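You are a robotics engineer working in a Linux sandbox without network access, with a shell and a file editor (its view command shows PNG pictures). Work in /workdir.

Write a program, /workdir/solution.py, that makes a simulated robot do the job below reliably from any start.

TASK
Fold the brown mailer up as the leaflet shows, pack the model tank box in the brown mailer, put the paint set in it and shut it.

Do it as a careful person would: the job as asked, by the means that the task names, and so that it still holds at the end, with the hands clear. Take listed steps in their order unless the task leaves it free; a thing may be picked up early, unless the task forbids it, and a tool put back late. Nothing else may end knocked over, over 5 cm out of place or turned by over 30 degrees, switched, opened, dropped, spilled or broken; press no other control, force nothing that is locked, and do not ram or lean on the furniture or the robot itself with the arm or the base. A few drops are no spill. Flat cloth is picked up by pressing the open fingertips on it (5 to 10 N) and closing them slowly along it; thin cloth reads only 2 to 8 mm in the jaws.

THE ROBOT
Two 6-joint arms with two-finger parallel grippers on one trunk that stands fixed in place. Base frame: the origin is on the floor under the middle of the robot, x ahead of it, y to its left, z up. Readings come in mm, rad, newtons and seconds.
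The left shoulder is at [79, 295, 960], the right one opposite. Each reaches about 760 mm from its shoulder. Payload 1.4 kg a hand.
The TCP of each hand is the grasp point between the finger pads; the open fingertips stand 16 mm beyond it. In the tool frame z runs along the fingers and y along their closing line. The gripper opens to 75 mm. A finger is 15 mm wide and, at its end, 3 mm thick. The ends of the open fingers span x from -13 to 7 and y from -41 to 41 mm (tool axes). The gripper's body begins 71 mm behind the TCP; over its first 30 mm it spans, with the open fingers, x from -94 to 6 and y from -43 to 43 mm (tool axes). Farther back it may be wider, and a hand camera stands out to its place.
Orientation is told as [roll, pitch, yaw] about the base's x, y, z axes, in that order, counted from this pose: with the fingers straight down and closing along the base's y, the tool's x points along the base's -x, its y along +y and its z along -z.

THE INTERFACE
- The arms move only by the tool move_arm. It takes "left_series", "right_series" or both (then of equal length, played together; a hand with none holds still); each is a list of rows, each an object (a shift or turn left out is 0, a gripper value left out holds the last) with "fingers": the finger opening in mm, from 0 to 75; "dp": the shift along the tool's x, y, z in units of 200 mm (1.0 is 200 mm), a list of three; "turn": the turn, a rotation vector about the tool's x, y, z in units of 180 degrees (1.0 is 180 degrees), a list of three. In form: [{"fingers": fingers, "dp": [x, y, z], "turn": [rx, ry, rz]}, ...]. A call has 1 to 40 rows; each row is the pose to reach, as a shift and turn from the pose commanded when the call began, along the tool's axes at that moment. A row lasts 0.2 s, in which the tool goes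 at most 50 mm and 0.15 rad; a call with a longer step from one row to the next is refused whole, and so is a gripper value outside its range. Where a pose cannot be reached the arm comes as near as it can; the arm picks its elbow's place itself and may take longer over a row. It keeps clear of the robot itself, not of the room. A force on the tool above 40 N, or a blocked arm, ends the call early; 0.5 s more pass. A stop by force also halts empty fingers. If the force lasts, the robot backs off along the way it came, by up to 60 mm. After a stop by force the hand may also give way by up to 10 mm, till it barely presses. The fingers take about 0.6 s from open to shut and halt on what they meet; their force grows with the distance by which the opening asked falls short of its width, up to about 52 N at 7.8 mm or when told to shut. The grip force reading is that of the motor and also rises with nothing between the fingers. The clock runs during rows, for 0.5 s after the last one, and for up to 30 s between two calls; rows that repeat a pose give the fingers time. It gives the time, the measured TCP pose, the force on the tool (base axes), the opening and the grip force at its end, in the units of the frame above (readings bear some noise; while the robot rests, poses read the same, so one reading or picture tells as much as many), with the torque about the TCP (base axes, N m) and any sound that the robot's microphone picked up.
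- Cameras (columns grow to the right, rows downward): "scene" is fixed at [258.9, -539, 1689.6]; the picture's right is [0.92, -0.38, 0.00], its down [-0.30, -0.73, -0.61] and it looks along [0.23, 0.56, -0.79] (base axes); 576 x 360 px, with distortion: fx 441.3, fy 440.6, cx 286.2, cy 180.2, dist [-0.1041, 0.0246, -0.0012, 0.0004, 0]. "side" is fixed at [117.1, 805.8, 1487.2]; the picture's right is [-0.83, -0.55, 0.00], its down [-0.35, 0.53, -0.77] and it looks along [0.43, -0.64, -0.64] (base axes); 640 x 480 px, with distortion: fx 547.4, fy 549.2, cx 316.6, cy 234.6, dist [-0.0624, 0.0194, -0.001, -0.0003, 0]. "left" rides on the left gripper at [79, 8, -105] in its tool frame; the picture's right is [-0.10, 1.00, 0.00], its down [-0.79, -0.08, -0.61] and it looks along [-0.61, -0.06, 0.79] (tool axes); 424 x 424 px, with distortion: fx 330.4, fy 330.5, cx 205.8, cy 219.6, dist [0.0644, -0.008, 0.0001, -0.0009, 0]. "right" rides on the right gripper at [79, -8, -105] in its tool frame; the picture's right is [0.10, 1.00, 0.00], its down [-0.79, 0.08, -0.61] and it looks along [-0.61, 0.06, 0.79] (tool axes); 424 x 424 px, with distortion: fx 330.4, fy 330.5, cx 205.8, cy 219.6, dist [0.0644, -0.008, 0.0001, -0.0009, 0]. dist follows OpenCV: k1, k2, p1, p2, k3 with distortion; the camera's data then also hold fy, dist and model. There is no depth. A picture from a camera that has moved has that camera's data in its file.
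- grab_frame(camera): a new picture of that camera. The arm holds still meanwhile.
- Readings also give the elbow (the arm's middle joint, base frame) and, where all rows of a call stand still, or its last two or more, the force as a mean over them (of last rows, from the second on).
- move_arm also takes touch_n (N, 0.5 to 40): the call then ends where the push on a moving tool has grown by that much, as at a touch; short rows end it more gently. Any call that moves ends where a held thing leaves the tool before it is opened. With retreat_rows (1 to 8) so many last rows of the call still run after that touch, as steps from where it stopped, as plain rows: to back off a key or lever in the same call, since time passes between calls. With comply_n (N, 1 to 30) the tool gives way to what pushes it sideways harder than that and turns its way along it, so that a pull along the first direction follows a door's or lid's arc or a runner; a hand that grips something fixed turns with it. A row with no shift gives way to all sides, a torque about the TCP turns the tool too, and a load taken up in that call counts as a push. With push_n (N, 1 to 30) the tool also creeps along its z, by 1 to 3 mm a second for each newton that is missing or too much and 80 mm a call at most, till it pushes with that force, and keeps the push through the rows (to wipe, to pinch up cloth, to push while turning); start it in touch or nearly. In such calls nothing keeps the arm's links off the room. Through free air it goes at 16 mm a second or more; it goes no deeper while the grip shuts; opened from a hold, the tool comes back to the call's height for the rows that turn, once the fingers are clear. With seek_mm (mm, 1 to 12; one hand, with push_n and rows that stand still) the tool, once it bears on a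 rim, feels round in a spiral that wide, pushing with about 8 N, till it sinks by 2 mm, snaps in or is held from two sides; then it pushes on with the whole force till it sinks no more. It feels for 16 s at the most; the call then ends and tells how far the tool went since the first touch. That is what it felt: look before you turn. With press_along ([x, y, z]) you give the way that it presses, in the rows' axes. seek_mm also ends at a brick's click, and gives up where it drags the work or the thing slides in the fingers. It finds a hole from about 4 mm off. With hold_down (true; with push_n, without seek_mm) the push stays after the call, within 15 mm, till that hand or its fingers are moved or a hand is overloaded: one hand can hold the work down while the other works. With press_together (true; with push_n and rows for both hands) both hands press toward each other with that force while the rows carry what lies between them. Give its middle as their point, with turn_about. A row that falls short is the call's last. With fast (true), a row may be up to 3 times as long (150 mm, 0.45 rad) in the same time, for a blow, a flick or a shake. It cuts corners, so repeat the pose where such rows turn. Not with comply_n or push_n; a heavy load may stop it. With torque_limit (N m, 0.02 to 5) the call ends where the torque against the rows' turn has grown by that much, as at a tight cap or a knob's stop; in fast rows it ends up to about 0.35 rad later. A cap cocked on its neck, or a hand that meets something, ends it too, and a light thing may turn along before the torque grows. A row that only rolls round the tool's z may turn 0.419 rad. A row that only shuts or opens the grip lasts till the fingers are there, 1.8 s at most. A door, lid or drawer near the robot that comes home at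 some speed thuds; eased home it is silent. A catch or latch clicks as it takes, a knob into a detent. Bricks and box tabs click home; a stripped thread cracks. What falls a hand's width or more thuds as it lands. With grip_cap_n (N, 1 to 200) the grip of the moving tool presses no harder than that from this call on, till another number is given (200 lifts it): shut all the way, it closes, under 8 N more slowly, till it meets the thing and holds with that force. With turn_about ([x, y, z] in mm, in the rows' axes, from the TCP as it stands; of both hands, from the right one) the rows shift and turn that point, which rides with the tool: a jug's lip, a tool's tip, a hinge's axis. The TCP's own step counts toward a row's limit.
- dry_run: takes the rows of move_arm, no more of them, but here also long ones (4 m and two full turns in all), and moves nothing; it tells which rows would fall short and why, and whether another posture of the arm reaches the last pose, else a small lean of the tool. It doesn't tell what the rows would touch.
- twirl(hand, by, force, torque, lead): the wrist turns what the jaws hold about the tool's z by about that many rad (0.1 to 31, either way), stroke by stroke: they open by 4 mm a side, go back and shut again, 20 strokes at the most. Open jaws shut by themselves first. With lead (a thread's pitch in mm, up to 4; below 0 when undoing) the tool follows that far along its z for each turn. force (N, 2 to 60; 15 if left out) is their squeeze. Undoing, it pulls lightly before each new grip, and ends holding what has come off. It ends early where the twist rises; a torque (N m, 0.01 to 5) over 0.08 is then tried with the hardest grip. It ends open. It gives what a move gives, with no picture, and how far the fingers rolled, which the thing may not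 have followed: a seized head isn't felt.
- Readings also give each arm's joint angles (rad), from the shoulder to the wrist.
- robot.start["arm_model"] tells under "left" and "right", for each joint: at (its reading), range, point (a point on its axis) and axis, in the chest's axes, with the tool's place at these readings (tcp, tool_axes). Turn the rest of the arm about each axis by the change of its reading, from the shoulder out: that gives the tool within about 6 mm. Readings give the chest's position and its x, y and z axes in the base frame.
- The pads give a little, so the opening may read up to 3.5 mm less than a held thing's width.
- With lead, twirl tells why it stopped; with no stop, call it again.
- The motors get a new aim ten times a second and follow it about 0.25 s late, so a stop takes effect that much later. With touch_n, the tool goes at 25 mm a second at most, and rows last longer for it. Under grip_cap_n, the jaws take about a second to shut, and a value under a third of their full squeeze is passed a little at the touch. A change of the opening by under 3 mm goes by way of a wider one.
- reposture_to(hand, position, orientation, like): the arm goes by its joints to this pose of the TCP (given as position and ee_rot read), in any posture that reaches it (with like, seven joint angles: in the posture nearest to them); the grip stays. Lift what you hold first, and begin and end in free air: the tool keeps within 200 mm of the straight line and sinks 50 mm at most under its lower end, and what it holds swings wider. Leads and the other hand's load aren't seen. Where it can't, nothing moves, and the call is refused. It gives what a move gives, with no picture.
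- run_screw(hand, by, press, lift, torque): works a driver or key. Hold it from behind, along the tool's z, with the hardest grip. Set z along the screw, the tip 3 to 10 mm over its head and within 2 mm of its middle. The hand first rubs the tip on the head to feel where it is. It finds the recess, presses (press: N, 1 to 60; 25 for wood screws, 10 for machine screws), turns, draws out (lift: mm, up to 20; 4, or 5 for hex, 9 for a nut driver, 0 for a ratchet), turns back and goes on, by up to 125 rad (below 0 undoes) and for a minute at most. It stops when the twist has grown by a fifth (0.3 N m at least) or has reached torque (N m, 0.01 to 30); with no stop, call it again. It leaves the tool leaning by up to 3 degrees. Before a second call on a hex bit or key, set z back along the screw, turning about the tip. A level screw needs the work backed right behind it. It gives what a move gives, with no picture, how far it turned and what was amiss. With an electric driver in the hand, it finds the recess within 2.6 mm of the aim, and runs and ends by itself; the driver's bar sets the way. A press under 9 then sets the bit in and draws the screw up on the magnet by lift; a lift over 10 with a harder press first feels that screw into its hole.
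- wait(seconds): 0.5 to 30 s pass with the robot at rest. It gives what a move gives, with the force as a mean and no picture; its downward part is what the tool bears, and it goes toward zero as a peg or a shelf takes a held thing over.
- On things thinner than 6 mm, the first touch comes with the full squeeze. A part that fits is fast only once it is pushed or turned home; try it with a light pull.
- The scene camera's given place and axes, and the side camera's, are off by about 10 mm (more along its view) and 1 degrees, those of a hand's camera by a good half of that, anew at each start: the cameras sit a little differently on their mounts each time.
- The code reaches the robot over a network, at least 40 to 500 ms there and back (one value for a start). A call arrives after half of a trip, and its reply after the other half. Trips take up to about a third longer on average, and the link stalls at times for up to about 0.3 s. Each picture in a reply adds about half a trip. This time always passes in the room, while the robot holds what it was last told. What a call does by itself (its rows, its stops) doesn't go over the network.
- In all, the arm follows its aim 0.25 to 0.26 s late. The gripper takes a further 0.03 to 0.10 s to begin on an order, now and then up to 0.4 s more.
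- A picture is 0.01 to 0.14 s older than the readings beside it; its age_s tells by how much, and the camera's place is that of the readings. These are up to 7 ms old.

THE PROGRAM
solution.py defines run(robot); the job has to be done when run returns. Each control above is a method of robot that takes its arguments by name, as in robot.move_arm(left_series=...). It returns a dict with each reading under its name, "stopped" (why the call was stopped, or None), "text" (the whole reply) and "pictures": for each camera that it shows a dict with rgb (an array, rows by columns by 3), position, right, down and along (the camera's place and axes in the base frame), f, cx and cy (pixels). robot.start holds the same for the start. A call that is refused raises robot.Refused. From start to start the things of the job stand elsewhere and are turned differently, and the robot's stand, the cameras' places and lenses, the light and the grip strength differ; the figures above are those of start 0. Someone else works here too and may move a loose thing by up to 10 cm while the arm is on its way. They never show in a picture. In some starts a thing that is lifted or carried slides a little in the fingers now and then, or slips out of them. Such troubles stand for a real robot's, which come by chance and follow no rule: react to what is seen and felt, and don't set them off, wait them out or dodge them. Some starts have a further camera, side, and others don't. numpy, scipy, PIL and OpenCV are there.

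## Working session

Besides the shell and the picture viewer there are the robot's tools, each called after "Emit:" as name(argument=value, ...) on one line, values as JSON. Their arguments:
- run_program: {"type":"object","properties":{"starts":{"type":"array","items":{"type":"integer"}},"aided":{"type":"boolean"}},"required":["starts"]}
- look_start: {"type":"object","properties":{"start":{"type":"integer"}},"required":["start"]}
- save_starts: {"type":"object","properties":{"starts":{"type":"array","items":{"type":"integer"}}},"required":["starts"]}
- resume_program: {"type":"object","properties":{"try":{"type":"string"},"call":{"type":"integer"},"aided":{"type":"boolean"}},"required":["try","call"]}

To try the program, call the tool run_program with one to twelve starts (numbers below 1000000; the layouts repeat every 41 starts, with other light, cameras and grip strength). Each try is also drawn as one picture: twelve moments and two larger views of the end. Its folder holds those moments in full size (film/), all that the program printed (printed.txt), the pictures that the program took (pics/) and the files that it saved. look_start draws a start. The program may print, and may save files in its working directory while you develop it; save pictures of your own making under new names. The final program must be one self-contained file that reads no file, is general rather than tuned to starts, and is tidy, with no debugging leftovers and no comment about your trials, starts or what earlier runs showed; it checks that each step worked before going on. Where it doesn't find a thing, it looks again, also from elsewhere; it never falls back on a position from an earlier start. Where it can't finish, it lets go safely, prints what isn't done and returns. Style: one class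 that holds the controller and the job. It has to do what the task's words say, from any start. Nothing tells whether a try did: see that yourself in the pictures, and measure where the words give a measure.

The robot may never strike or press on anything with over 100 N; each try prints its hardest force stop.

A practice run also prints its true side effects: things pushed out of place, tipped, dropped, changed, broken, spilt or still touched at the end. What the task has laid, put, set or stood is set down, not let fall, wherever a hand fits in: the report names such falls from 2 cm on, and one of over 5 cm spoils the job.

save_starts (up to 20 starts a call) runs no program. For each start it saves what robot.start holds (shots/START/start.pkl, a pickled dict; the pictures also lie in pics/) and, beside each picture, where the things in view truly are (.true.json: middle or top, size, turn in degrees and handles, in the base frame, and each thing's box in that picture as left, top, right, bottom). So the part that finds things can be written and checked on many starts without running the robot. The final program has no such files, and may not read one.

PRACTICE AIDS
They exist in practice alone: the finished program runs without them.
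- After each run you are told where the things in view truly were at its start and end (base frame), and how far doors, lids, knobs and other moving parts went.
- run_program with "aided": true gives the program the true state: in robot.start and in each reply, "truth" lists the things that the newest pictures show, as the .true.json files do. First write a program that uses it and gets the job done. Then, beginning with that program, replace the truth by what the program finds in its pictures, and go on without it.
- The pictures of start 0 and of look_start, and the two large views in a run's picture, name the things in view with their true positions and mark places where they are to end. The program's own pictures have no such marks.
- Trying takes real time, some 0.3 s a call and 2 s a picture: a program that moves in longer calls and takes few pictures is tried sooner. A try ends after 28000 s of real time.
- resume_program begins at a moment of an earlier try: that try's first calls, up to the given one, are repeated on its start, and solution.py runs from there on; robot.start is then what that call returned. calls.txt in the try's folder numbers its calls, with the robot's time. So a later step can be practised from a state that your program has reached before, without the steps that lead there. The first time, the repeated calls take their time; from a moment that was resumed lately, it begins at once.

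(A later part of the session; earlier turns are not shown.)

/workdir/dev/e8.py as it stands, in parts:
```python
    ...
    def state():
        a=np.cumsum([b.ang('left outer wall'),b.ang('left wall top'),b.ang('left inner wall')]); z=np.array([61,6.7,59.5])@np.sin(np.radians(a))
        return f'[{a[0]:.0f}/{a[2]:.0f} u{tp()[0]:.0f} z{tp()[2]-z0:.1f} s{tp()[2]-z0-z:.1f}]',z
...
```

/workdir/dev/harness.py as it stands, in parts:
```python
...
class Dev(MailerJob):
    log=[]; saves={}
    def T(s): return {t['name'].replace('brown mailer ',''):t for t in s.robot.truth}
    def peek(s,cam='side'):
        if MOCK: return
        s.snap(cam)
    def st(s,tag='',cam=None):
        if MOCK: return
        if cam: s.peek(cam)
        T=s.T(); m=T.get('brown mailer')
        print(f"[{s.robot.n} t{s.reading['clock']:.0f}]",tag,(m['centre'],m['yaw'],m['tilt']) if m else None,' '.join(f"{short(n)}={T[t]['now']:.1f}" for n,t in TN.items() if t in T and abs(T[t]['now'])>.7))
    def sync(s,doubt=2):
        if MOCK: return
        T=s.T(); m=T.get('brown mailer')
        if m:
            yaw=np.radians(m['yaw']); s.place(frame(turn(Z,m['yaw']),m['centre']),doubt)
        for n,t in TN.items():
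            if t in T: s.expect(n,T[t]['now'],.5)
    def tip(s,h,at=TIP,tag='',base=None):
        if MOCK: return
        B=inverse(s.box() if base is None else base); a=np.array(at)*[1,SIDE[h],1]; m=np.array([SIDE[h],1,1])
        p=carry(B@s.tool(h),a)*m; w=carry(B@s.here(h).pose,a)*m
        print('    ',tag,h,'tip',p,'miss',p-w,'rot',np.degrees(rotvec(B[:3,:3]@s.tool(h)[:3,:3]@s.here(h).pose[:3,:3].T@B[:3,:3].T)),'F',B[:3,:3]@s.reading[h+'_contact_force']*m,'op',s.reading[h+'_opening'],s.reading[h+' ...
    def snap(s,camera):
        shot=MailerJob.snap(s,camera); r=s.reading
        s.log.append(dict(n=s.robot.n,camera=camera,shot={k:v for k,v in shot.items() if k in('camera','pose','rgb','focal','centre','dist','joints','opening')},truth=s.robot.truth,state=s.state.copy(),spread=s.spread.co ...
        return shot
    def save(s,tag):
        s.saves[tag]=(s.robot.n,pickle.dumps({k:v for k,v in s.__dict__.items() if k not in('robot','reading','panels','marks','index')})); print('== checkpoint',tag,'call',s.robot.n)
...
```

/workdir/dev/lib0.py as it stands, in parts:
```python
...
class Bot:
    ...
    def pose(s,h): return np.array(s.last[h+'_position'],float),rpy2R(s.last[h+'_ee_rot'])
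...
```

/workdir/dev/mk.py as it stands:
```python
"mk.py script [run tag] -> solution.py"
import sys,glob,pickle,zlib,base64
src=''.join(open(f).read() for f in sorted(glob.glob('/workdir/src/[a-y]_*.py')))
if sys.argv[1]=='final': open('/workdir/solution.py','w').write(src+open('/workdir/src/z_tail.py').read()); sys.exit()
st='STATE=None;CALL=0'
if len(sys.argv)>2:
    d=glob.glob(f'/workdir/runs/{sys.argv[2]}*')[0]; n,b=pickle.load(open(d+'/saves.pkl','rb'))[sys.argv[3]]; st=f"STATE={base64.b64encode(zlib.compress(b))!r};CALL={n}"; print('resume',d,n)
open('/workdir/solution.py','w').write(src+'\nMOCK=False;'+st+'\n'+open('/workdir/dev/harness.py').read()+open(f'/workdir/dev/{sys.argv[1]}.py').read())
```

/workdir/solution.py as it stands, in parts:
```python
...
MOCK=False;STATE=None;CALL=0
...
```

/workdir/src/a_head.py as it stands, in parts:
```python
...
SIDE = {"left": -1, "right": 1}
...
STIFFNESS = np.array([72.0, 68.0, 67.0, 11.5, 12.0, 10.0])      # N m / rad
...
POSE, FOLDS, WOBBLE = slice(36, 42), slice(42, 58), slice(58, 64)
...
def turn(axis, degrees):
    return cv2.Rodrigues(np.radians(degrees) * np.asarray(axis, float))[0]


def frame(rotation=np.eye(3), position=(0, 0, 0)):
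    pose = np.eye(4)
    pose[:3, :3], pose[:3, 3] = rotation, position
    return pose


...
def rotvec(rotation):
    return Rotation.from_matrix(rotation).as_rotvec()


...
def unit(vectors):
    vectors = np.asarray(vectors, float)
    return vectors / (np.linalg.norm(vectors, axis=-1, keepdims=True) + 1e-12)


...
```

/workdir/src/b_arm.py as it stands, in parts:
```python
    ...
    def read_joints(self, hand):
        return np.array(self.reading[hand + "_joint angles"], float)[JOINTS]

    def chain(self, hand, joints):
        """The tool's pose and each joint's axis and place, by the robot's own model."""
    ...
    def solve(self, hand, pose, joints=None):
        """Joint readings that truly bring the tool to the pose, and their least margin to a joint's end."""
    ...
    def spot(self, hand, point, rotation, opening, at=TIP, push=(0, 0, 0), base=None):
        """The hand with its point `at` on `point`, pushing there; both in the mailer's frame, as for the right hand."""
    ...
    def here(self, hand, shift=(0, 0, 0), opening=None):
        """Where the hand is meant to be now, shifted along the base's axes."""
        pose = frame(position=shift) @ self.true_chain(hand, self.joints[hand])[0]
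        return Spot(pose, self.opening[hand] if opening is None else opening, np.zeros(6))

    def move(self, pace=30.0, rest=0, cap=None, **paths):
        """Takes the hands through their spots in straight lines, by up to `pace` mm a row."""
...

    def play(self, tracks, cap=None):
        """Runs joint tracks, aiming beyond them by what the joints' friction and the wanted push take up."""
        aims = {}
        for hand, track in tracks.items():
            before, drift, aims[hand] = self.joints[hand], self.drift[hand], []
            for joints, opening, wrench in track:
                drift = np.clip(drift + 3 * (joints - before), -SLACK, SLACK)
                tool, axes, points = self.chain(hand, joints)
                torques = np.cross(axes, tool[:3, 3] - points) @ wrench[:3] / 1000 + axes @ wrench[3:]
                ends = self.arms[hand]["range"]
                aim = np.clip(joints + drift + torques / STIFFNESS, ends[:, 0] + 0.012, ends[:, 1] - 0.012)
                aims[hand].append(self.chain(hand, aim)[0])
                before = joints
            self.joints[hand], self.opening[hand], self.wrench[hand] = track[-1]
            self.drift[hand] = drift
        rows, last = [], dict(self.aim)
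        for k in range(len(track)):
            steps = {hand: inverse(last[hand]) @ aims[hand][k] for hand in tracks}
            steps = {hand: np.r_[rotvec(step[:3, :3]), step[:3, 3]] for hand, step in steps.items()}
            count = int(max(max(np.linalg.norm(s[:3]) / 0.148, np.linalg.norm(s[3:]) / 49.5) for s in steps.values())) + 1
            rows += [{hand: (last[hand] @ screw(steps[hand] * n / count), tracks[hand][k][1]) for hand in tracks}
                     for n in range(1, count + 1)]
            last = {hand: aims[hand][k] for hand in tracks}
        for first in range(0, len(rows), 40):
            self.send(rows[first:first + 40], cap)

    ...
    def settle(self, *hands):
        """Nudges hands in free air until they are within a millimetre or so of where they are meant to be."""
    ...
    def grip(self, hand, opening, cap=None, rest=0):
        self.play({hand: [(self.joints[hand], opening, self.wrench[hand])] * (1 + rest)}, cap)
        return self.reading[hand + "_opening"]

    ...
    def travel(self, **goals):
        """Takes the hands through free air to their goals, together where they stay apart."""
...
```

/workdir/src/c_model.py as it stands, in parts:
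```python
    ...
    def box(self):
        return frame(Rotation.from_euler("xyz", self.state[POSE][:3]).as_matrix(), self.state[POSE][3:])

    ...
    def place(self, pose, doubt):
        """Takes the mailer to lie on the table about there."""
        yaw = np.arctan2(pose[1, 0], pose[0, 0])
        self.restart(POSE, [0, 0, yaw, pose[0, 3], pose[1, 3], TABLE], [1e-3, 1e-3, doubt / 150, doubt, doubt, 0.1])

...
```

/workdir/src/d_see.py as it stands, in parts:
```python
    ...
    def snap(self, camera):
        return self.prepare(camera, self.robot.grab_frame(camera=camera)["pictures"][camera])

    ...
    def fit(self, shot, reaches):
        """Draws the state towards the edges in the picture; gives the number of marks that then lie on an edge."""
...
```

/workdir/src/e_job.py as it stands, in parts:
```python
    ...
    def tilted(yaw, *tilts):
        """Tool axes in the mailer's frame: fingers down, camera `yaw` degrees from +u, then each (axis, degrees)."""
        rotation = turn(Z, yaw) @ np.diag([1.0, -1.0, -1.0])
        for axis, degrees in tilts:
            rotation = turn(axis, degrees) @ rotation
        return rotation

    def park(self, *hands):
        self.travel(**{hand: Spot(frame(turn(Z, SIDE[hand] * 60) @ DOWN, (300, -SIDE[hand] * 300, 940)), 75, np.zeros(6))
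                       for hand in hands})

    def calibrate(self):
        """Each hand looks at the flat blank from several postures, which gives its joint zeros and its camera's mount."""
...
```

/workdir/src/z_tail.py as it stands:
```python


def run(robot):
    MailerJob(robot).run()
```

Emit:
run_program(starts=[6], aided=true)

```text
start 6: the program ran to its end; ended at 55 s after 42 calls; force stops 0; side effects: none; picture: runs/021_start6/film.png
truly, at the start (base frame, mm): brown mailer middle [359.0, -21.0, 751.0], turned -83.0 degrees; model tank box middle [369.0, 354.0, 760.0], turned -59.0 degrees; brown mailer inside top [363.0, -20.0, 753.0], turned -83.0 degrees; paint set middle [631.0, -86.0, 758.0], turned -169.0 degrees; brown mailer left wall top middle [342.0, 131.0, 751.0], turned to -0.0 degrees (shut 90.0, open 0.0); brown mailer right front ear middle [292.0, -137.0, 751.0], turned to -0.0 degrees (shut 90.0, open 0.0); brown mailer left inner wall middle [338.0, 164.0, 751.0], turned to -0.0 degrees (shut 90.0, open 0.0); brown mailer left outer wall middle [346.0, 97.0, 751.0], turned to 0.0 degrees (shut 90.0, open 0.0); brown mailer right outer wall middle [373.0, -139.0, 751.0], turned to 0.0 degrees (shut 90.0, open 0.0); brown mailer left front ear middle [267.0, 77.0, 751.0], turned to -0.0 degrees (shut 90.0, open 0.0); brown mailer front wall middle [278.0, -30.0, 751.0], turned to 0.0 degrees (shut 90.0, open 0.0); brown mailer right wall top middle [377.0, -173.0, 751.0], turned to -0.0 degrees (shut 90.0, open 0.0); brown mailer right inner wall middle [381.0, -206.0, 751.0], turned to -0.0 degrees (shut 90.0, open 0.0); brown mailer left back ear middle [427.0, 95.0, 751.0], turned to 0.0 degrees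 (shut 90.0, open 0.0); brown mailer right back ear middle [452.0, -119.0, 751.0], turned to 0.0 degrees (shut 90.0, open 0.0); brown mailer back wall middle [441.0, -12.0, 751.0], turned to -0.0 degrees (shut 90.0, open 0.0)
truly, at the end (base frame, mm): brown mailer middle [366.0, -17.0, 752.0], turned -84.0 degrees; model tank box middle [369.0, 354.0, 760.0], turned -59.0 degrees; brown mailer inside top [370.0, -17.0, 753.0], turned -84.0 degrees; paint set middle [632.0, -87.0, 758.0], turned -168.0 degrees; brown mailer front wall middle [284.0, -26.0, 752.0], turned to 0.1 degrees (shut 90.0, open 0.0); brown mailer right front ear middle [297.0, -133.0, 752.0], turned to 1.2 degrees (shut 90.0, open 0.0); brown mailer right outer wall middle [378.0, -136.0, 752.0], turned to 0.0 degrees (shut 90.0, open 0.0); brown mailer right wall top middle [382.0, -169.0, 752.0], turned to -0.0 degrees (shut 90.0, open 0.0); brown mailer back wall middle [447.0, -9.0, 752.0], turned to -0.0 degrees (shut 90.0, open 0.0); brown mailer right back ear middle [457.0, -116.0, 752.0], turned to 0.0 degrees (shut 90.0, open 0.0); brown mailer right inner wall middle [385.0, -202.0, 752.0], turned to -0.0 degrees (shut 90.0, open 0.0); brown mailer left front ear middle [274.0, 81.0, 752.0], turned to 0.2 degrees (shut 90.0, open 0.0); brown mailer left outer wall middle [353.0, 101.0, 752.0], turned to 0.0 degrees (shut 90.0, open 0.0); brown mailer left back ear middle [435.0, 98.0, 752.0], turned to 0.2 degrees (shut 90.0, open 0.0); brown mailer left wall top middle [350.0, 135.0, 752.0], turned to -0.0 degrees (shut 90.0, open 0.0); brown mailer lid middle [527.0, 0.0, 752.0], turned to -0.0 degrees (shut 90.0, open 0.0)
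truly, parts that move: brown mailer left wall top turns from 90 (shut) to 0 (open) degrees: -0 at the start, -0 to -0 on the way, -0 at the end; brown mailer right front ear turns from 90 (shut) to 0 (open) degrees: -0 at the start, -0 to 1.2 on the way, 1.2 at the end; brown mailer left inner wall turns from 90 (shut) to 0 (open) degrees: -0 at the start, -0 to -0 on the way, -0 at the end; brown mailer left outer wall turns from 90 (shut) to 0 (open) degrees: 0 at the start, 0 to 0.2 on the way, 0 at the end; brown mailer right outer wall turns from 90 (shut) to 0 (open) degrees: 0 at the start, 0 to 0.3 on the way, 0 at the end; brown mailer left front ear turns from 90 (shut) to 0 (open) degrees: -0 at the start, -0 to 0.2 on the way, 0.2 at the end; brown mailer front wall turns from 90 (shut) to 0 (open) degrees: 0 at the start, 0 to 0.4 on the way, 0.1 at the end; brown mailer right wall top turns from 90 (shut) to 0 (open) degrees: -0 at the start, -0 to -0 on the way, -0 at the end
[-0.7 -0.7 -0.2  0.4  0.  -3.2  1.5 -1.3  0.4 -2.3  2.3  2.4] [-2.7 -0.8 -0.5] [-1.9 -1.6  0.4] [360.5 -15.4 750. ] -82.65193838283616
     above right tip [ 2.4 -1.4 23.5] miss [ 2.4 -1.4 -1.5] rot [-0.1 -0.3  0. ] F [-3.3  0.1 -0.7] op 74.8 0.2
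     press right tip [16.8 -2.6  3.5] miss [16.8 -2.6  0.5] rot [-0.1 -3.4 -0.1] F [ 4.   0.9 26. ] op 74.7 0.0
     dragged right tip [52.6 -9.3  2.1] miss [52.6 -9.3 -0.9] rot [ -0.2 -10.9   2.4] F [ 6.6 -3.8 28.3] op 74.6 0.1
fit 276 [368.4 -15.  750. ] -83.21172223215437
[25 t36] dragged ([366.0, -20.0, 752.0], -84.0, 0) 
== checkpoint cal call 25
     above right tip [ 39.4 -43.3  24.1] miss [-0.6 -0.3  1.1] rot [ 0.  -0.   0.2] F [-1.   1.5 -1.8] op 75.1 0.1
     press right tip [ 51.6 -62.1  -0.1] miss [ 11.6 -19.1  -3.1] rot [-3.9 -1.6 -0.9] F [ 6.6 -7.7 31.7] op 74.4 0.0
     shut right tip [ 51.4 -51.9   0.3] miss [11.4 -8.9 -2.7] rot [-1.8 -1.5 -1.4] F [ 5.5 -3.8 27.4] op 53.0 10.4
[32 t47] shut ([366.0, -19.0, 752.0], -84.0, 0) rfe=1.1
     roll10 right tip [ 50.2 -57.    3. ] miss [ 10.2 -14.    0. ] rot [-3.7 -1.8 -1.3] F [ 3.5 -0.5 18.8] op 46.5 0.0
[34 t48] roll ([365.0, -19.0, 752.0], -84.0, 0) rfe=1.2
     roll25 right tip [ 49.9 -45.1  -5.7] miss [ 9.9 -2.1 -8.7] rot [-1.  -1.9 -0.7] F [ 1.6 -1.2 12.4] op 7.4 0.2
[36 t50] roll ([359.0, -20.0, 752.0], -85.0, 0) rfe=1.2
     roll40 right tip [ 49.7 -46.6 -13.4] miss [  9.7  -3.6 -16.4] rot [-0.2 -2.4  1. ] F [ 0.5 -2.9  8.8] op 0.0 0.0
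[38 t52] roll ([359.0, -20.0, 752.0], -85.0, 0) rfe=1.2
[39 t52]  ([359.0, -20.0, 752.0], -85.0, 0) rfe=1.2
[42 t55] free ([366.0, -17.0, 752.0], -84.0, 0) rfe=1.2
== checkpoint f1 call 42
real s 119
```

```bash
cd /workdir; python3 - <<'E'
p='src/b_arm.py'; s=open(p).read()
s=s.replace('''    def play(self, tracks, cap=None):''','''    def land(self, hand, goal):
        """Sets the hand down on the spot first, and only then loads it."""
        self.move(pace=8, rest=1, **{hand: [goal._replace(wrench=goal.wrench / np.linalg.norm(goal.wrench[:3]))] * 2 + [goal]})

    def leave(self, hand, *path, pace=15):
        """Unloads the hand where it is, and only then moves it away."""
        self.move(pace=pace, **{hand: [self.here(hand)] * 2 + list(path)})

    def play(self, tracks, cap=None):''')
open(p,'w').write(s)
E
cat > dev/s1.py <<'E'
def drag(d,target):
    now=d.box(); c=now[:3,3]
    dy=np.degrees(rotvec(target[:3,:3]@now[:3,:3].T))[2]
    h='left' if c[1]+target[1,3]>0 else 'right'
    way=(d.arms[h]['points'][0]-(c+target[:3,3])/2)*SIDE[h]
    b=np.degrees(np.arctan2(way[1],way[0]))-dy/2
    R=d.tilted(0,(V,15)); at=(5,0,14.5); F=np.array((0,0,-7.))
    B0=frame(turn(Z,b),c); B1=frame(turn(Z,b+dy),target[:3,3])
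    d.travel(**{h:d.spot(h,(0,0,25),R,75,at,base=B0)}); d.settle(h); d.tip(h,at,'above',B0)
    d.land(h,d.spot(h,(0,0,3),R,75,at,F,base=B0)); d.tip(h,at,'press',B0)
    way=B1[:3,:3].T@unit(B1[:3,3]-c)*[SIDE[h],1,1]
    for k in (0,1,2,3):
        d.move(pace=15,rest=1,**{h:d.spot(h,(0,0,3),R,75,at,F+way*k*1.2,base=B1)}); d.tip(h,at,'dragged',B1)
    d.leave(h,d.here(h,(0,0,30))); d.place(target,10)
    return h
def lookflat(d,h):
    d.travel(**{h:d.spot(h,(70,0,110),d.tilted(0,(V,10),(U,15)),75)})
    n=d.fit(d.snap(h),(40,25,15,8,5,3,3)); print('fit',n,d.state[POSE][3:],np.degrees(d.state[38]))
def script(d):
    if MOCK: d.place(frame(turn(Z,-83),(359,-21,750)),20)
    d.sync(20); d.calibrate()
    print(np.degrees(d.state[:12]),d.state[15:18],d.state[21:24],d.state[POSE][3:],np.degrees(d.state[38]))
    d.park('left','right'); d.save('cal0')
    h=drag(d,frame(turn(Z,-90),(400,0,750))); lookflat(d,h); d.st('dragged','side')
    d.save('cal')
    h='right'
    R=d.tilted(0,(V,35),(U,3)); at=(5,-37.5,14.5); p=np.array([40,-43,3.])
    d.travel(**{h:d.spot(h,p+[0,0,20],R,75,at)}); d.settle(h); d.tip(h,at,'above'); d.snap(h)
    d.land(h,d.spot(h,p,R,75,at,push=(0,0,-12))); d.tip(h,at,'press'); d.snap(h)
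    g=d.grip(h,0,cap=8); d.tip(h,at,'shut'); d.st('shut',h)
    if MOCK: g=69
    at=(5,-g/2,14.5)
    for a in (10,25,40):
        d.move(**{h:d.spot(h,p,d.tilted(0,(V,35),(U,-a)),0,at,push=(0,0,-12))}); d.tip(h,at,f'roll{a}'); d.st('roll',h)
    d.st('','side')
    d.grip(h,75); d.leave(h,d.here(h,(0,0,50))); d.st('free',h)
    d.save('f1')
E
python3 dev/mk.py s1; python3 dev/mock.py | tail -3
```

```text
script:713 r n1 J5:24    fing base:-2 
leave:209 r n7 J5:16    fing base:-2 
== checkpoint f1 call 0
```

Emit:
run_program(starts=[6], aided=true)

```text
start 6: the program ran to its end; ended at 61 s after 44 calls; force stops 0; side effects: none; picture: runs/022_start6/film.png
truly, at the start (base frame, mm): brown mailer middle [359.0, -21.0, 751.0], turned -83.0 degrees; model tank box middle [369.0, 354.0, 760.0], turned -59.0 degrees; brown mailer inside top [363.0, -20.0, 753.0], turned -83.0 degrees; paint set middle [631.0, -86.0, 758.0], turned -169.0 degrees; brown mailer left wall top middle [342.0, 131.0, 751.0], turned to -0.0 degrees (shut 90.0, open 0.0); brown mailer right front ear middle [292.0, -137.0, 751.0], turned to -0.0 degrees (shut 90.0, open 0.0); brown mailer left inner wall middle [338.0, 164.0, 751.0], turned to -0.0 degrees (shut 90.0, open 0.0); brown mailer left outer wall middle [346.0, 97.0, 751.0], turned to 0.0 degrees (shut 90.0, open 0.0); brown mailer right outer wall middle [373.0, -139.0, 751.0], turned to 0.0 degrees (shut 90.0, open 0.0); brown mailer left front ear middle [267.0, 77.0, 751.0], turned to -0.0 degrees (shut 90.0, open 0.0); brown mailer front wall middle [278.0, -30.0, 751.0], turned to 0.0 degrees (shut 90.0, open 0.0); brown mailer right wall top middle [377.0, -173.0, 751.0], turned to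 -0.0 degrees (shut 90.0, open 0.0); brown mailer right inner wall middle [381.0, -206.0, 751.0], turned to -0.0 degrees (shut 90.0, open 0.0); brown mailer left back ear middle [427.0, 95.0, 751.0], turned to 0.0 degrees (shut 90.0, open 0.0); brown mailer right back ear middle [452.0, -119.0, 751.0], turned to 0.0 degrees (shut 90.0, open 0.0); brown mailer back wall middle [441.0, -12.0, 751.0], turned to -0.0 degrees (shut 90.0, open 0.0)
truly, at the end (base frame, mm): brown mailer middle [372.0, -11.0, 752.0], turned -86.0 degrees; model tank box middle [369.0, 354.0, 760.0], turned -59.0 degrees; brown mailer inside top [376.0, -11.0, 753.0], turned -86.0 degrees; paint set middle [648.0, -88.0, 758.0], turned -171.0 degrees; brown mailer front wall middle [291.0, -17.0, 752.0], turned to 0.2 degrees (shut 90.0, open 0.0); brown mailer right front ear middle [299.0, -124.0, 752.0], turned to 0.0 degrees (shut 90.0, open 0.0); brown mailer right outer wall middle [380.0, -130.0, 752.0], turned to 0.0 degrees (shut 90.0, open 0.0); brown mailer right wall top middle [382.0, -164.0, 752.0], turned to -0.0 degrees (shut 90.0, open 0.0); brown mailer back wall middle [454.0, -6.0, 752.0], turned to -0.0 degrees (shut 90.0, open 0.0); brown mailer right back ear middle [460.0, -113.0, 752.0], turned to 0.0 degrees (shut 90.0, open 0.0); brown mailer right inner wall middle [384.0, -197.0, 752.0], turned to -0.0 degrees (shut 90.0, open 0.0); brown mailer left front ear middle [285.0, 91.0, 752.0], turned to 0.0 degrees (shut 90.0, open 0.0); brown mailer left outer wall middle [365.0, 107.0, 752.0], turned to 0.0 degrees (shut 90.0, open 0.0); brown mailer left back ear middle [446.0, 101.0, 752.0], turned to 0.0 degrees (shut 90.0, open 0.0); brown mailer left wall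 top middle [362.0, 141.0, 752.0], turned to 0.0 degrees (shut 90.0, open 0.0); brown mailer lid middle [534.0, -1.0, 752.0], turned to 0.0 degrees (shut 90.0, open 0.0)
truly, parts that move: brown mailer left wall top turns from 90 (shut) to 0 (open) degrees: -0 at the start, -0 to -0 on the way, 0 at the end; brown mailer right front ear turns from 90 (shut) to 0 (open) degrees: -0 at the start, -0 to -0 on the way, 0 at the end; brown mailer left inner wall turns from 90 (shut) to 0 (open) degrees: -0 at the start, -0 to -0 on the way, 0 at the end; brown mailer left outer wall turns from 90 (shut) to 0 (open) degrees: 0 at the start, 0 to 0.1 on the way, 0 at the end; brown mailer right outer wall turns from 90 (shut) to 0 (open) degrees: 0 at the start, 0 to 0.2 on the way, 0 at the end; brown mailer left front ear turns from 90 (shut) to 0 (open) degrees: -0 at the start, -0 to -0 on the way, 0 at the end; brown mailer front wall turns from 90 (shut) to 0 (open) degrees: 0 at the start, 0 to 0.2 on the way, 0.2 at the end; brown mailer right wall top turns from 90 (shut) to 0 (open) degrees: -0 at the start, -0 to -0 on the way, -0 at the end
[-0.5 -0.6 -0.4  0.6  0.1 -3.1  1.4 -1.5  0.7 -2.4  2.3  2.3] [-2.3 -0.9  0.3] [-1.8 -1.7  0.1] [360.3 -17.3 750. ] -82.76521156226616
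== checkpoint cal0 call 16
     above right tip [ 1.2 -0.3 22.7] miss [ 1.2 -0.3 -2.3] rot [-0.2 -0.2 -0.5] F [-3.7 -0.  -1. ] op 74.8 0.2
     press right tip [ 3.5 -0.3  4.4] miss [ 3.4 -0.3  1.4] rot [-0.2 -0.6 -0.4] F [-0.9 -0.3 12.3] op 74.8 0.0
     dragged right tip [36.8 -7.7  3.4] miss [36.8 -7.7  0.4] rot [-0.5 -7.2 -0. ] F [ 6.4 -4.1 11.3] op 74.6 0.2
     dragged right tip [32.5 -6.3  3.3] miss [32.5 -6.3  0.3] rot [-0.3 -6.8 -0.3] F [ 6.7 -2.2 10.6] op 74.7 0.0
     dragged right tip [25.5 -3.9  3.3] miss [25.5 -3.9  0.3] rot [-0.2 -5.5 -0.5] F [ 7.2 -1.6 10.9] op 75.1 0.0
     dragged right tip [ 9.3 -1.5  4.4] miss [ 9.2 -1.5  1.4] rot [-0.  -2.2  0. ] F [ 1.7 -2.1  2.7] op 75.1 0.0
fit 271 [387.5  -6.9 750. ] -84.45807372065404
[28 t39] dragged ([385.0, -9.0, 751.0], -85.0, 0) 
== checkpoint cal call 28
     above right tip [ 39.3 -42.1  23.9] miss [-0.7  0.9  0.9] rot [ 0.3 -0.2  0.1] F [-2.6  3.2 -1.2] op 75.1 0.0
     press right tip [ 42.2 -48.8   3.3] miss [ 2.2 -5.8  0.2] rot [-1.3 -0.4  0.2] F [ 4.2 -3.  21.7] op 75.0 0.1
     shut right tip [ 42.7 -48.1   3.3] miss [ 2.7 -5.1  0.2] rot [-1.3  0.1 -0. ] F [ 4.3 -2.  22.7] op 73.8 4.9
[34 t50] shut ([384.0, -10.0, 751.0], -85.0, 0) 
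     roll10 right tip [ 43.3 -41.    1.6] miss [ 3.3  2.  -1.3] rot [ 0.  -0.4 -0.7] F [ 0.1  0.5 12.6] op 53.1 0.0
[36 t52] roll ([382.0, -10.0, 751.0], -85.0, 0) 
     roll25 right tip [ 45.9 -35.8 -10.7] miss [  5.9   7.3 -13.7] rot [ 1.2 -1.  -0.2] F [ 0.4 -0.5  8.4] op 0.2 0.0
[38 t55] roll ([369.0, -12.0, 752.0], -86.0, 0) 
     roll40 right tip [ 45.8 -38.5 -18.3] miss [  5.8   4.5 -21.3] rot [ 1.5 -1.2  1. ] F [ 0.5 -3.4  6.8] op 0.2 0.1
[40 t56] roll ([369.0, -12.0, 752.0], -86.0, 0) 
[41 t56]  ([369.0, -12.0, 752.0], -86.0, 0) 
[44 t61] free ([372.0, -11.0, 752.0], -86.0, 0) 
== checkpoint f1 call 44
real s 130
```

```bash
cd /workdir; grep -n "def push" -A16 dev/lib0.py; for r in 009 010 011 012; do echo == $r; grep -v "^ *$" runs/${r}_*/printed.txt | cut -c1-200 | head -14; done
```

```text
95:    def push(s,h,w,F,off=(0,0,16)):
96-        p,R,g=w; q=s.ik(h,p,R); _,_,J=s.fk(h,q); J[:3]/=1000; F=s.Rm@np.array(F,float)
97-        a,Q,_=s.fk(h,q+J.T@np.r_[F,np.cross(R@np.array(off)/1000,F)]/s.K)
98-        return a,Q,g
== 009
 | ([359.0, -21.0, 751.0], -83.0, 0) {}
 right tip [27.8 48.1  3.4] cmd [ 30.  45. -45.] F [ 3.4 -7.  11.6] op 60.3 []
[ -25.4 -111.7    2. ]
in | ([362.0, -18.0, 751.0], -84.0, 0) {}
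lift | ([362.0, -18.0, 751.0], -84.0, 0) {}
== 010
 | ([359.0, -21.0, 751.0], -83.0, 0) {}
ST  right [[0.0005, -0.0606, -0.0167, 0.0646, 0.0098, 0.0053], [-0.023, -4.138, -1.244, 0.967, -0.066, 0.143], [0.3, 0.0, -0.0]]
 right tip [29.2 47.6  1.1] cmd [ 30.  45. -60.] F [ 5.3 -7.  29.2] op 60.2 []
ST  right [[0.0025, -0.1346, -0.0333, 0.1651, 0.0098, 0.0103], [-0.287, -9.6, -2.485, 2.624, -0.03, 0.232], [-0.2, -0.1, -0.1]]
ST  left [[-0.3536, -0.3741, -0.1797, 0.5993, -0.22, 0.4776], [-0.657, -0.412, 0.016, 0.387, 0.329, -0.097], [0.1, -0.2, 0.1]]
ST  left [[-0.3499, -0.1554, -0.2675, 0.5043, -0.2116, 0.4695], [0.379, -0.146, -0.351, -0.243, -0.214, 0.144], [-0.0, 0.0, 0.2]]
ST  right [[-0.0025, -0.1326, -0.0363, 0.1661, -0.0042, 0.0193], [-0.595, -10.062, -3.393, 2.048, -0.042, 0.232], [-0.1, -0.1, -0.1]]
 left tip [-127.   -46.6  270. ] cmd [-25.  -65.9 167. ] F [ 1.7 -0.5  0.7] op 60.1 ['left hand out of reach, approached as far as the arm can: row 4 (row 4: joint 4 at its end (1 is at the shoulder);
[-105.1  -67.8  264. ]
in | ([360.0, -21.0, 751.0], -83.0, 0) {}
ST  left [[-0.3524, -0.1556, -0.2017, 0.4338, -0.2113, 0.4581], [0.105, 0.261, -0.16, -0.403, -0.044, 0.072], [-0.3, 0.1, 0.2]]
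lift | ([360.0, -21.0, 751.0], -83.0, 0) {}
== 011
 | ([359.0, -21.0, 751.0], -83.0, 0) {}
 right tip [31.9 42.   1.5] cmd [ 75.4 -22.8 -63.4] F [-0.   2.2 23.6] op 59.9 []
ST  right [[-0.0013, -0.1266, -0.0693, -0.0666, -0.1013, 0.0217], [-0.372, -9.325, -5.716, -0.832, -1.308, 0.178], [-0.0, 0.2, 0.2]]
ST  left [[-0.0006, -0.0241, -0.0068, 0.0153, -0.007, 0.0026], [0.055, -2.014, -0.692, 0.359, 0.187, -0.025], [-0.1, -0.5, 0.7]]
ST  left [[0.0316, -0.0027, 0.0098, 0.0428, -0.09, 0.0234], [2.446, -0.193, 0.315, 0.369, -1.096, 0.311], [-0.3, -0.0, 0.0]]
ST  right [[-0.0033, -0.1246, -0.0673, -0.0676, -0.1063, 0.0247], [-0.894, -9.452, -5.672, -0.767, -1.147, 0.215], [-0.7, -0.1, -0.6]]
 left tip [-25.6 -83.5  17.3] cmd [-23.5 -55.6  26.5] F [ 0.5 -7.3  1.4] op 60.5 []
[ -25.5 -111.6    4.2]
in | ([359.0, -21.0, 751.0], -83.0, 0) {}
ST  left [[0.0016, 0.0138, 0.0065, -0.004, -0.0152, 0.0048], [0.214, 0.548, 0.229, -0.109, -0.291, 0.119], [0.1, 0.0, 0.4]]
lift | ([359.0, -21.0, 751.0], -84.0, 0) {}
== 012
 | ([359.0, -21.0, 751.0], -83.0, 0) {}
12 5 1.4 [ -26.4 -113.6    1.6] F[-2.8 -5.6  1.2] [-113.1    4.8] 2.5 [-113.     4.9] 2.6 [-91.5  14.4] 1.0 [-88.4  21.2] 1.0
12 10 1.5 [ -27.6 -110.8    2.1] F[-1.3 -8.8  0.5] [-109.3    4.4] 2.7 [-108.9    4.7] 2.8 [-108.4    8.2] 6.1 [-105.8   14.8] 12.3
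 rest 0.0
25 5 1.6 [ -26.8 -109.3    2.3] F[-2.6 -4.1  0.4] [-108.7    3.5] 0.0 [-94.9  11.7] 0.0 [-92.   15.9] 0.0 [-91.   23.4] 0.0
BAD ["left hand out of reach, approached as far as the arm can: row 2 (row 2: the arm would meet the robot's body; short by 6.0 mm and 0.0 rad)"]
```

```bash
cd /workdir; cat > dev/s2.py <<'E'
def dq(d,h):
    if MOCK: return
    qa=d.solve_read(h,d.aim[h]); print('        dq*K',np.round((qa-d.read_joints(h))*STIFFNESS,2).tolist(),'qerr deg',np.round(np.degrees(d.read_joints(h)-d.joints[h]),2).tolist(),'T',d.reading[h+'_torque'])
def solve_read(s,h,pose):
    q=s.read_joints(h)
    for _ in range(30):
        t,ax,pt=s.chain(h,q); e=np.r_[pose[:3,3]-t[:3,3],200*rotvec(pose[:3,:3]@t[:3,:3].T)]
        q=q+np.linalg.solve(np.vstack([np.cross(ax,t[:3,3]-pt).T,200*ax.T]),e)
    return q
Dev.solve_read=solve_read
def script(d):
    h='right'
    R=d.tilted(0,(V,35),(U,2)); at=(5,-37.5,14.5); p=np.array([40,-43,3.])
    d.travel(**{h:d.spot(h,p+[0,0,20],R,75,at)}); d.settle(h); d.tip(h,at,'above'); dq(d,h)
    for z in (6,3,0):
        d.move(pace=8,rest=1,**{h:d.spot(h,p+[0,0,z],R,75,at)}); d.tip(h,at,f'z{z}'); dq(d,h)
    for f in (2,4,8,12):
        d.move(rest=1,**{h:d.spot(h,p,R,75,at,push=(0,0,-f))}); d.tip(h,at,f'f{f}'); dq(d,h)
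    g=d.grip(h,0,cap=10); d.tip(h,at,'shut'); d.st('shut',h)
    for a in (-1,0,1,3,6,10,20,30,40):
        g=d.reading[h+'_opening']; at=(5,-g/2,14.5)
        d.move(rest=1,**{h:d.spot(h,p,d.tilted(0,(V,35),(U,-a)),0,at,push=(0,0,-12))}); d.tip(h,at,f'roll{a}'); d.st('roll',h if a>0 else None)
        if d.reading[h+'_opening']<50: break
    d.grip(h,75); d.leave(h,d.here(h,(0,0,50))); d.st('free',h)
    d.save('f1')
E
python3 dev/mk.py s2 022 cal
```

```text
resume /workdir/runs/022_start6 28
```

Emit:
resume_program(try="022_start6", call=28, aided=true)

```text
start 6: the program ran to its end; ended at 72 s after 27 calls; force stops 0; side effects: none; picture: runs/023_start6/film.png
truly, at the start (base frame, mm): brown mailer middle [359.0, -21.0, 751.0], turned -83.0 degrees; model tank box middle [369.0, 354.0, 760.0], turned -59.0 degrees; brown mailer inside top [363.0, -20.0, 753.0], turned -83.0 degrees; paint set middle [631.0, -86.0, 758.0], turned -169.0 degrees; brown mailer left wall top middle [342.0, 131.0, 751.0], turned to -0.0 degrees (shut 90.0, open 0.0); brown mailer right front ear middle [292.0, -137.0, 751.0], turned to -0.0 degrees (shut 90.0, open 0.0); brown mailer left inner wall middle [338.0, 164.0, 751.0], turned to -0.0 degrees (shut 90.0, open 0.0); brown mailer left outer wall middle [346.0, 97.0, 751.0], turned to 0.0 degrees (shut 90.0, open 0.0); brown mailer right outer wall middle [373.0, -139.0, 751.0], turned to 0.0 degrees (shut 90.0, open 0.0); brown mailer left front ear middle [267.0, 77.0, 751.0], turned to -0.0 degrees (shut 90.0, open 0.0); brown mailer front wall middle [278.0, -30.0, 751.0], turned to 0.0 degrees (shut 90.0, open 0.0); brown mailer right wall top middle [377.0, -173.0, 751.0], turned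 to -0.0 degrees (shut 90.0, open 0.0); brown mailer right inner wall middle [381.0, -206.0, 751.0], turned to -0.0 degrees (shut 90.0, open 0.0); brown mailer left back ear middle [427.0, 95.0, 751.0], turned to 0.0 degrees (shut 90.0, open 0.0); brown mailer right back ear middle [452.0, -119.0, 751.0], turned to 0.0 degrees (shut 90.0, open 0.0); brown mailer back wall middle [441.0, -12.0, 751.0], turned to -0.0 degrees (shut 90.0, open 0.0)
truly, at the end (base frame, mm): brown mailer middle [373.0, -14.0, 752.0], turned -86.0 degrees; model tank box middle [369.0, 354.0, 760.0], turned -59.0 degrees; brown mailer inside top [377.0, -14.0, 753.0], turned -86.0 degrees; paint set middle [649.0, -89.0, 758.0], turned -171.0 degrees; brown mailer front wall middle [291.0, -20.0, 756.0], turned to 9.2 degrees (shut 90.0, open 0.0); brown mailer right front ear middle [301.0, -128.0, 756.0], turned to 0.0 degrees (shut 90.0, open 0.0); brown mailer right outer wall middle [382.0, -133.0, 752.0], turned to 0.0 degrees (shut 90.0, open 0.0); brown mailer right wall top middle [384.0, -167.0, 752.0], turned to -0.0 degrees (shut 90.0, open 0.0); brown mailer back wall middle [454.0, -8.0, 752.0], turned to -0.0 degrees (shut 90.0, open 0.0); brown mailer right back ear middle [461.0, -115.0, 752.0], turned to 0.1 degrees (shut 90.0, open 0.0); brown mailer left front ear middle [284.0, 87.0, 756.0], turned to 0.1 degrees (shut 90.0, open 0.0); brown mailer right inner wall middle [387.0, -200.0, 752.0], turned to -0.0 degrees (shut 90.0, open 0.0); brown mailer left outer wall middle [364.0, 104.0, 752.0], turned to 0.1 degrees (shut 90.0, open 0.0); brown mailer left back ear middle [445.0, 99.0, 752.0], turned to 0.1 degrees (shut 90.0, open 0.0); brown mailer left wall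 top middle [361.0, 138.0, 752.0], turned to -0.0 degrees (shut 90.0, open 0.0); brown mailer lid middle [535.0, -2.0, 752.0], turned to -0.0 degrees (shut 90.0, open 0.0)
truly, parts that move: brown mailer left wall top turns from 90 (shut) to 0 (open) degrees: -0 at the start, -0 to -0 on the way, -0 at the end; brown mailer right front ear turns from 90 (shut) to 0 (open) degrees: -0 at the start, -0 to -0 on the way, 0 at the end; brown mailer left inner wall turns from 90 (shut) to 0 (open) degrees: -0 at the start, -0 to -0 on the way, -0 at the end; brown mailer left outer wall turns from 90 (shut) to 0 (open) degrees: 0 at the start, 0 to 0.2 on the way, 0.1 at the end; brown mailer right outer wall turns from 90 (shut) to 0 (open) degrees: 0 at the start, 0 to 0.4 on the way, 0 at the end; brown mailer left front ear turns from 90 (shut) to 0 (open) degrees: -0 at the start, -0 to 0.1 on the way, 0.1 at the end; brown mailer front wall turns from 90 (shut) to 0 (open) degrees: 0 at the start, 0 to 25.1 on the way, 9.2 at the end; brown mailer right wall top turns from 90 (shut) to 0 (open) degrees: -0 at the start, -0 to -0 on the way, -0 at the end
7  5.3] op 74.7 0.0
        dq*K [-0.28, 2.09, 0.69, 0.07, 0.05, 0.03] qerr deg [0.05, -0.48, 0.22, 0.25, -0.22, -0.19] T [0.01, -0.24, -0.05]
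     f4 right tip [ 39.6 -44.4   4.8] miss [-0.4 -1.4  1.8] rot [-0.   0.2  0.2] F [ 1.  -0.5  9.2] op 74.7 0.2
        dq*K [-0.28, 2.81, 1.17, 0.25, 0.12, 0.05] qerr deg [0.05, -0.48, 0.22, 0.25, -0.22, -0.08] T [-0.05, -0.16, -0.02]
     f8 right tip [ 40.5 -44.4   4.3] miss [ 0.5 -1.4  1.3] rot [-0.1  0.1  0.2] F [ 1.7 -0.6 13.1] op 74.7 0.1
        dq*K [-0.14, 4.16, 2.06, 0.6, 0.27, 0.16] qerr deg [-0.07, -0.43, 0.28, 0.25, -0.22, -0.19] T [-0.08, -0.13, 0.16]
     f12 right tip [ 40.6 -45.4   3.4] miss [ 0.6 -2.4  0.4] rot [-0.3  0.1  0.2] F [ 2.2 -0.3 18.4] op 74.7 0.0
        dq*K [-0.14, 5.45, 3.02, 0.93, 0.45, 0.25] qerr deg [-0.07, -0.31, 0.28, 0.36, -0.34, -0.19] T [-0.01, -0.29, 0.22]
     shut right tip [ 40.6 -44.3   3.3] miss [ 0.7 -1.3  0.3] rot [-0.3  0.8  0.1] F [ 1.5 -0.8 18.2] op 66.9 9.5
[38 t55] shut ([384.0, -11.0, 751.0], -85.0, 0) 
     roll-1 right tip [ 41.4 -47.4   3.3] miss [ 1.4 -4.3  0.3] rot [-0.6  0.  -0.1] F [ 2.8 -4.1 18.3] op 66.9 8.8
[39 t56] roll ([384.0, -11.0, 751.0], -85.0, 0) front=1.5
     roll0 right tip [ 41.6 -47.    3.3] miss [ 1.6 -4.   0.3] rot [-0.5  0.2 -0.2] F [ 1.7 -4.5 18.7] op 66.8 8.4
[40 t57] roll ([384.0, -11.0, 751.0], -85.0, 0) front=2.6
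     roll1 right tip [ 41.9 -47.    2.9] miss [ 1.8 -4.  -0.1] rot [-0.9 -0.1 -0.2] F [ 1.8 -4.6 18.7] op 66.8 8.6
[42 t58] roll ([384.0, -11.0, 751.0], -85.0, 0) front=4.2
     roll3 right tip [ 41.  -46.6   3.4] miss [ 1.  -3.6  0.4] rot [-0.6  0.  -0.1] F [ 1.9 -4.2 19.4] op 66.8 7.8
[44 t60] roll ([384.0, -11.0, 751.0], -85.0, 0) front=6.3
     roll6 right tip [ 41.6 -47.1   3. ] miss [ 1.6 -4.1 -0. ] rot [-0.5 -0.2 -0.1] F [ 1.6 -3.1 16.7] op 66.7 7.8
[46 t61] roll ([384.0, -11.0, 751.0], -85.0, 0) front=9.3
     roll10 right tip [ 41.8 -46.4   3.3] miss [ 1.8 -3.4  0.3] rot [-0.6  0.1 -0.2] F [ 1.6 -4.1 16.4] op 66.8 6.8
[48 t62] roll ([385.0, -11.0, 751.0], -85.0, 0) front=14.2
     roll20 right tip [ 40.8 -45.4   3.6] miss [ 0.8 -2.4  0.6] rot [-0.1  0.1 -0.1] F [ 1.9 -2.4 15.4] op 65.7 7.4
[50 t64] roll ([385.0, -11.0, 751.0], -85.0, 0) front=25.1
     roll30 right tip [ 43.1 -35.7  -8.3] miss [  3.1   7.3 -11.3] rot [ 1.3 -0.3 -0. ] F [-1.2  0.   7.5] op 11.6 0.1
[52 t68] roll ([375.0, -13.0, 751.0], -85.0, 0) front=9.2
[55 t71] free ([373.0, -14.0, 752.0], -86.0, 0) front=9.2
== checkpoint f1 call 55
real s 68
```

```bash
cd /workdir; cat > dev/s2.py <<'E'
def pinch(d,h,p,way,pitch,rolls,cap=12,F=12):
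    "way=-1 front, +1 back"
    R=d.tilted(0,(V,pitch),(U,-2*way)); at=(6,37.5*way,15.7); p=np.array(p,float)
    d.travel(**{h:d.spot(h,p+[0,0,20],R,75,at)}); d.settle(h); d.snap(h)
    d.land(h,d.spot(h,p,R,75,at,push=(0,0,-F))); d.tip(h,at,'press')
    g=d.grip(h,55,cap=cap); d.tip(h,at,'shut')
    if MOCK: g=67
    at=(6,g/2*way,15.7)
    for a in rolls:
        d.move(**{h:d.spot(h,p,d.tilted(0,(V,pitch),(U,a*way)),55,at,push=(0,0,-F))}); d.tip(h,at,f'roll{a}'); d.st('roll',h)
    d.grip(h,75); d.leave(h,d.here(h,(0,0,30)))
def script(d):
    h='right'
    pinch(d,h,(40,-43,3),-1,35,(36,)); d.st('free','side'); d.sync()
    d.save('f1')
    d.travel(**{h:d.spot(h,(70,0,110),d.tilted(0,(V,10),(U,15)),75)})
    n=d.fit(d.snap(h),(15,8,5,3,3)); print('fit',n,d.state[POSE][3:],np.degrees(d.state[38]))
    pinch(d,h,(94,38.5,3),1,35,(30,45,)); d.st('free','side'); d.sync()
    d.save('b1')
E
sed -i 's/^def script(d):$/def script(d):/' dev/s2.py; python3 - <<'E'
p='/workdir/dev/harness.py'; s=open(p).read()
s=s.replace("""            yaw=np.radians(m['yaw']); s.place(frame(turn(Z,m['yaw']),m['centre']),doubt)""","""            s.place(frame(turn(Z,m['yaw']),np.add(m['centre'],(*s.bias,0))),doubt)""")
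s=s.replace("log=[]; saves={}","log=[]; saves={}; bias=(2,2.5)")
open(p,'w').write(s)
E
python3 dev/mk.py s2 022 cal; python3 dev/mock.py
```

```text
resume /workdir/runs/022_start6 28
pinch:681 r n6 J4:45    fing  
land:205 r n7 J4:44    fing base:0,front:5 
pinch:683 r n1 J4:44    fing front:-2,base:-0 
pinch:687 r n6 J5:22    fing base:-0,front:0 
pinch:688 r n1 J5:22    fing base:-3 
leave:209 r n5 J5:17    fing base:-3 
== checkpoint f1 call 28
script:693 r n8 J5:22    fing  
fit 200 [387.5  -6.9 750. ] -84.45807372065404
pinch:681 r n6 J7:42    fing  
land:205 r n7 J7:42    fing ro:0,rw:2,rbe:3,back:3 
pinch:683 r n1 J7:42    fing rbe:-2,ro:-0,back:3,base:4 
pinch:687 r n5 J7:42    fing ro:-0,base:4,rbe:4,back:6 
pinch:687 r n3 J4:35    fing ro:2,base:5 
pinch:688 r n1 J4:35    fing ro:-2,base:-1 
leave:209 r n5 J4:35    fing ro:-2,base:-1 
== checkpoint b1 call 28
```

Emit:
resume_program(try="022_start6", call=28, aided=true)

```text
start 6: the program ran to its end; ended at 78 s after 26 calls; force stops 0; side effects: none; picture: runs/024_start6/film.png
truly, at the start (base frame, mm): brown mailer middle [359.0, -21.0, 751.0], turned -83.0 degrees; model tank box middle [369.0, 354.0, 760.0], turned -59.0 degrees; brown mailer inside top [363.0, -20.0, 753.0], turned -83.0 degrees; paint set middle [631.0, -86.0, 758.0], turned -169.0 degrees; brown mailer left wall top middle [342.0, 131.0, 751.0], turned to -0.0 degrees (shut 90.0, open 0.0); brown mailer right front ear middle [292.0, -137.0, 751.0], turned to -0.0 degrees (shut 90.0, open 0.0); brown mailer left inner wall middle [338.0, 164.0, 751.0], turned to -0.0 degrees (shut 90.0, open 0.0); brown mailer left outer wall middle [346.0, 97.0, 751.0], turned to 0.0 degrees (shut 90.0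, open 0.0); brown mailer right outer wall middle [373.0, -139.0, 751.0], turned to 0.0 degrees (shut 90.0, open 0.0); brown mailer left front ear middle [267.0, 77.0, 751.0], turned to -0.0 degrees (shut 90.0, open 0.0); brown mailer front wall middle [278.0, -30.0, 751.0], turned to 0.0 degrees (shut 90.0, open 0.0); brown mailer right wall top middle [377.0, -173.0, 751.0], turned to -0.0 degrees (shut 90.0, open 0.0); brown mailer right inner wall middle [381.0, -206.0, 751.0], turned to -0.0 degrees (shut 90.0, open 0.0); brown mailer left back ear middle [427.0, 95.0, 751.0], turned to 0.0 degrees (shut 90.0, open 0.0); brown mailer right back ear middle [452.0, -119.0, 751.0], turned to 0.0 degrees (shut 90.0, open 0.0); brown mailer back wall middle [441.0, -12.0, 751.0], turned to -0.0 degrees (shut 90.0, open 0.0)
truly, at the end (base frame, mm): brown mailer middle [387.0, -11.0, 752.0], turned -84.0 degrees; model tank box middle [369.0, 354.0, 760.0], turned -59.0 degrees; brown mailer inside top [391.0, -10.0, 753.0], turned -84.0 degrees; paint set middle [651.0, -89.0, 758.0], turned -171.0 degrees; brown mailer right back ear middle [478.0, -110.0, 752.0], turned to 0.5 degrees (shut 90.0, open 0.0); brown mailer right outer wall middle [399.0, -129.0, 751.0], turned to -0.0 degrees (shut 90.0, open 0.0); brown mailer right wall top middle [402.0, -163.0, 751.0], turned to 0.0 degrees (shut 90.0, open 0.0); brown mailer right inner wall middle [405.0, -195.0, 752.0], turned to -0.0 degrees (shut 90.0, open 0.0); brown mailer back wall middle [469.0, -3.0, 751.0], turned to 0.0 degrees (shut 90.0, open 0.0); brown mailer right lid wing middle [559.0, -94.0, 752.0], turned to 0.1 degrees (shut 90.0, open 0.0); brown mailer right front ear middle [318.0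, -125.0, 758.0], turned to 0.1 degrees (shut 90.0, open 0.0); brown mailer lid middle [549.0, 5.0, 752.0], turned to 0.3 degrees (shut 90.0, open 0.0); brown mailer front wall middle [307.0, -18.0, 758.0], turned to 12.2 degrees (shut 90.0, open 0.0); brown mailer left back ear middle [457.0, 104.0, 752.0], turned to 0.0 degrees (shut 90.0, open 0.0); brown mailer tuck flap middle [625.0, 13.0, 752.0], turned to -0.1 degrees (shut 90.0, open 0.0); brown mailer left outer wall middle [376.0, 108.0, 752.0], turned to 0.1 degrees (shut 90.0, open 0.0)
truly, parts that move: brown mailer left wall top turns from 90 (shut) to 0 (open) degrees: -0 at the start, -0 to -0 on the way, -0 at the end; brown mailer right front ear turns from 90 (shut) to 0 (open) degrees: -0 at the start, -0 to 0.1 on the way, 0.1 at the end; brown mailer left inner wall turns from 90 (shut) to 0 (open) degrees: -0 at the start, -0 to -0 on the way, -0 at the end; brown mailer left outer wall turns from 90 (shut) to 0 (open) degrees: 0 at the start, 0 to 0.2 on the way, 0.1 at the end; brown mailer right outer wall turns from 90 (shut) to 0 (open) degrees: 0 at the start, 0 to 0.1 on the way, -0 at the end; brown mailer left front ear turns from 90 (shut) to 0 (open) degrees: -0 at the start, -0 to 0.1 on the way, 0.1 at the end; brown mailer front wall turns from 90 (shut) to 0 (open) degrees: 0 at the start, 0 to 12.2 on the way, 12.2 at the end; brown mailer right wall top turns from 90 (shut) to 0 (open) degrees: -0 at the start, -0 to -0 on the way, 0 at the end
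     press right tip [ 43.6 -46.9   1.6] miss [ 3.6 -3.9 -1.5] rot [-0.4 -0.2  0.1] F [ 2.5 -1.  19.6] op 74.7 0.1
     shut right tip [ 44.1 -45.1   1.6] miss [ 4.1 -2.1 -1.5] rot [-0.3 -0.1  0. ] F [ 2.5 -0.7 17.6] op 65.4 7.6
     roll36 right tip [ 42.  -45.6  -0.8] miss [ 2.  -2.6 -3.8] rot [-0.9 -0.6 -0. ] F [ 1.  -2.4 12.6] op 54.7 0.1
[36 t54] roll ([386.0, -10.0, 751.0], -85.0, 0) front=12.2
[39 t57] free ([386.0, -10.0, 752.0], -85.0, 0) front=12.2
== checkpoint f1 call 39
fit 271 [387.   -6.8 750. ] -84.24611861388709
     press right tip [94.9 37.2  0.6] miss [ 0.9 -1.3 -2.5] rot [ 0.  -0.5  0. ] F [ 0.7 -0.5 15.2] op 74.8 0.0
     shut right tip [94.4 37.7 -0.3] miss [ 0.4 -0.7 -3.3] rot [ 0.1 -0.  -0. ] F [ 1.5 -1.4 14.4] op 69.7 9.5
     roll30 right tip [94.8 34.3 -0.9] miss [ 0.8 -4.2 -3.8] rot [-0.4 -0.1  0.1] F [ 1.9  0.9 13.2] op 57.1 0.1
[49 t73] roll ([387.0, -11.0, 752.0], -85.0, 0) front=12.2
     roll45 right tip [95.4 34.2 -2.6] miss [ 1.4 -4.3 -5.6] rot [-0.2 -0.2 -0.1] F [-1.2  2.  10.5] op 54.2 0.1
[51 t75] roll ([387.0, -11.0, 752.0], -85.0, 0) front=12.2
[54 t78] free ([387.0, -11.0, 752.0], -84.0, 0) front=12.2
== checkpoint b1 call 54
real s 70
```

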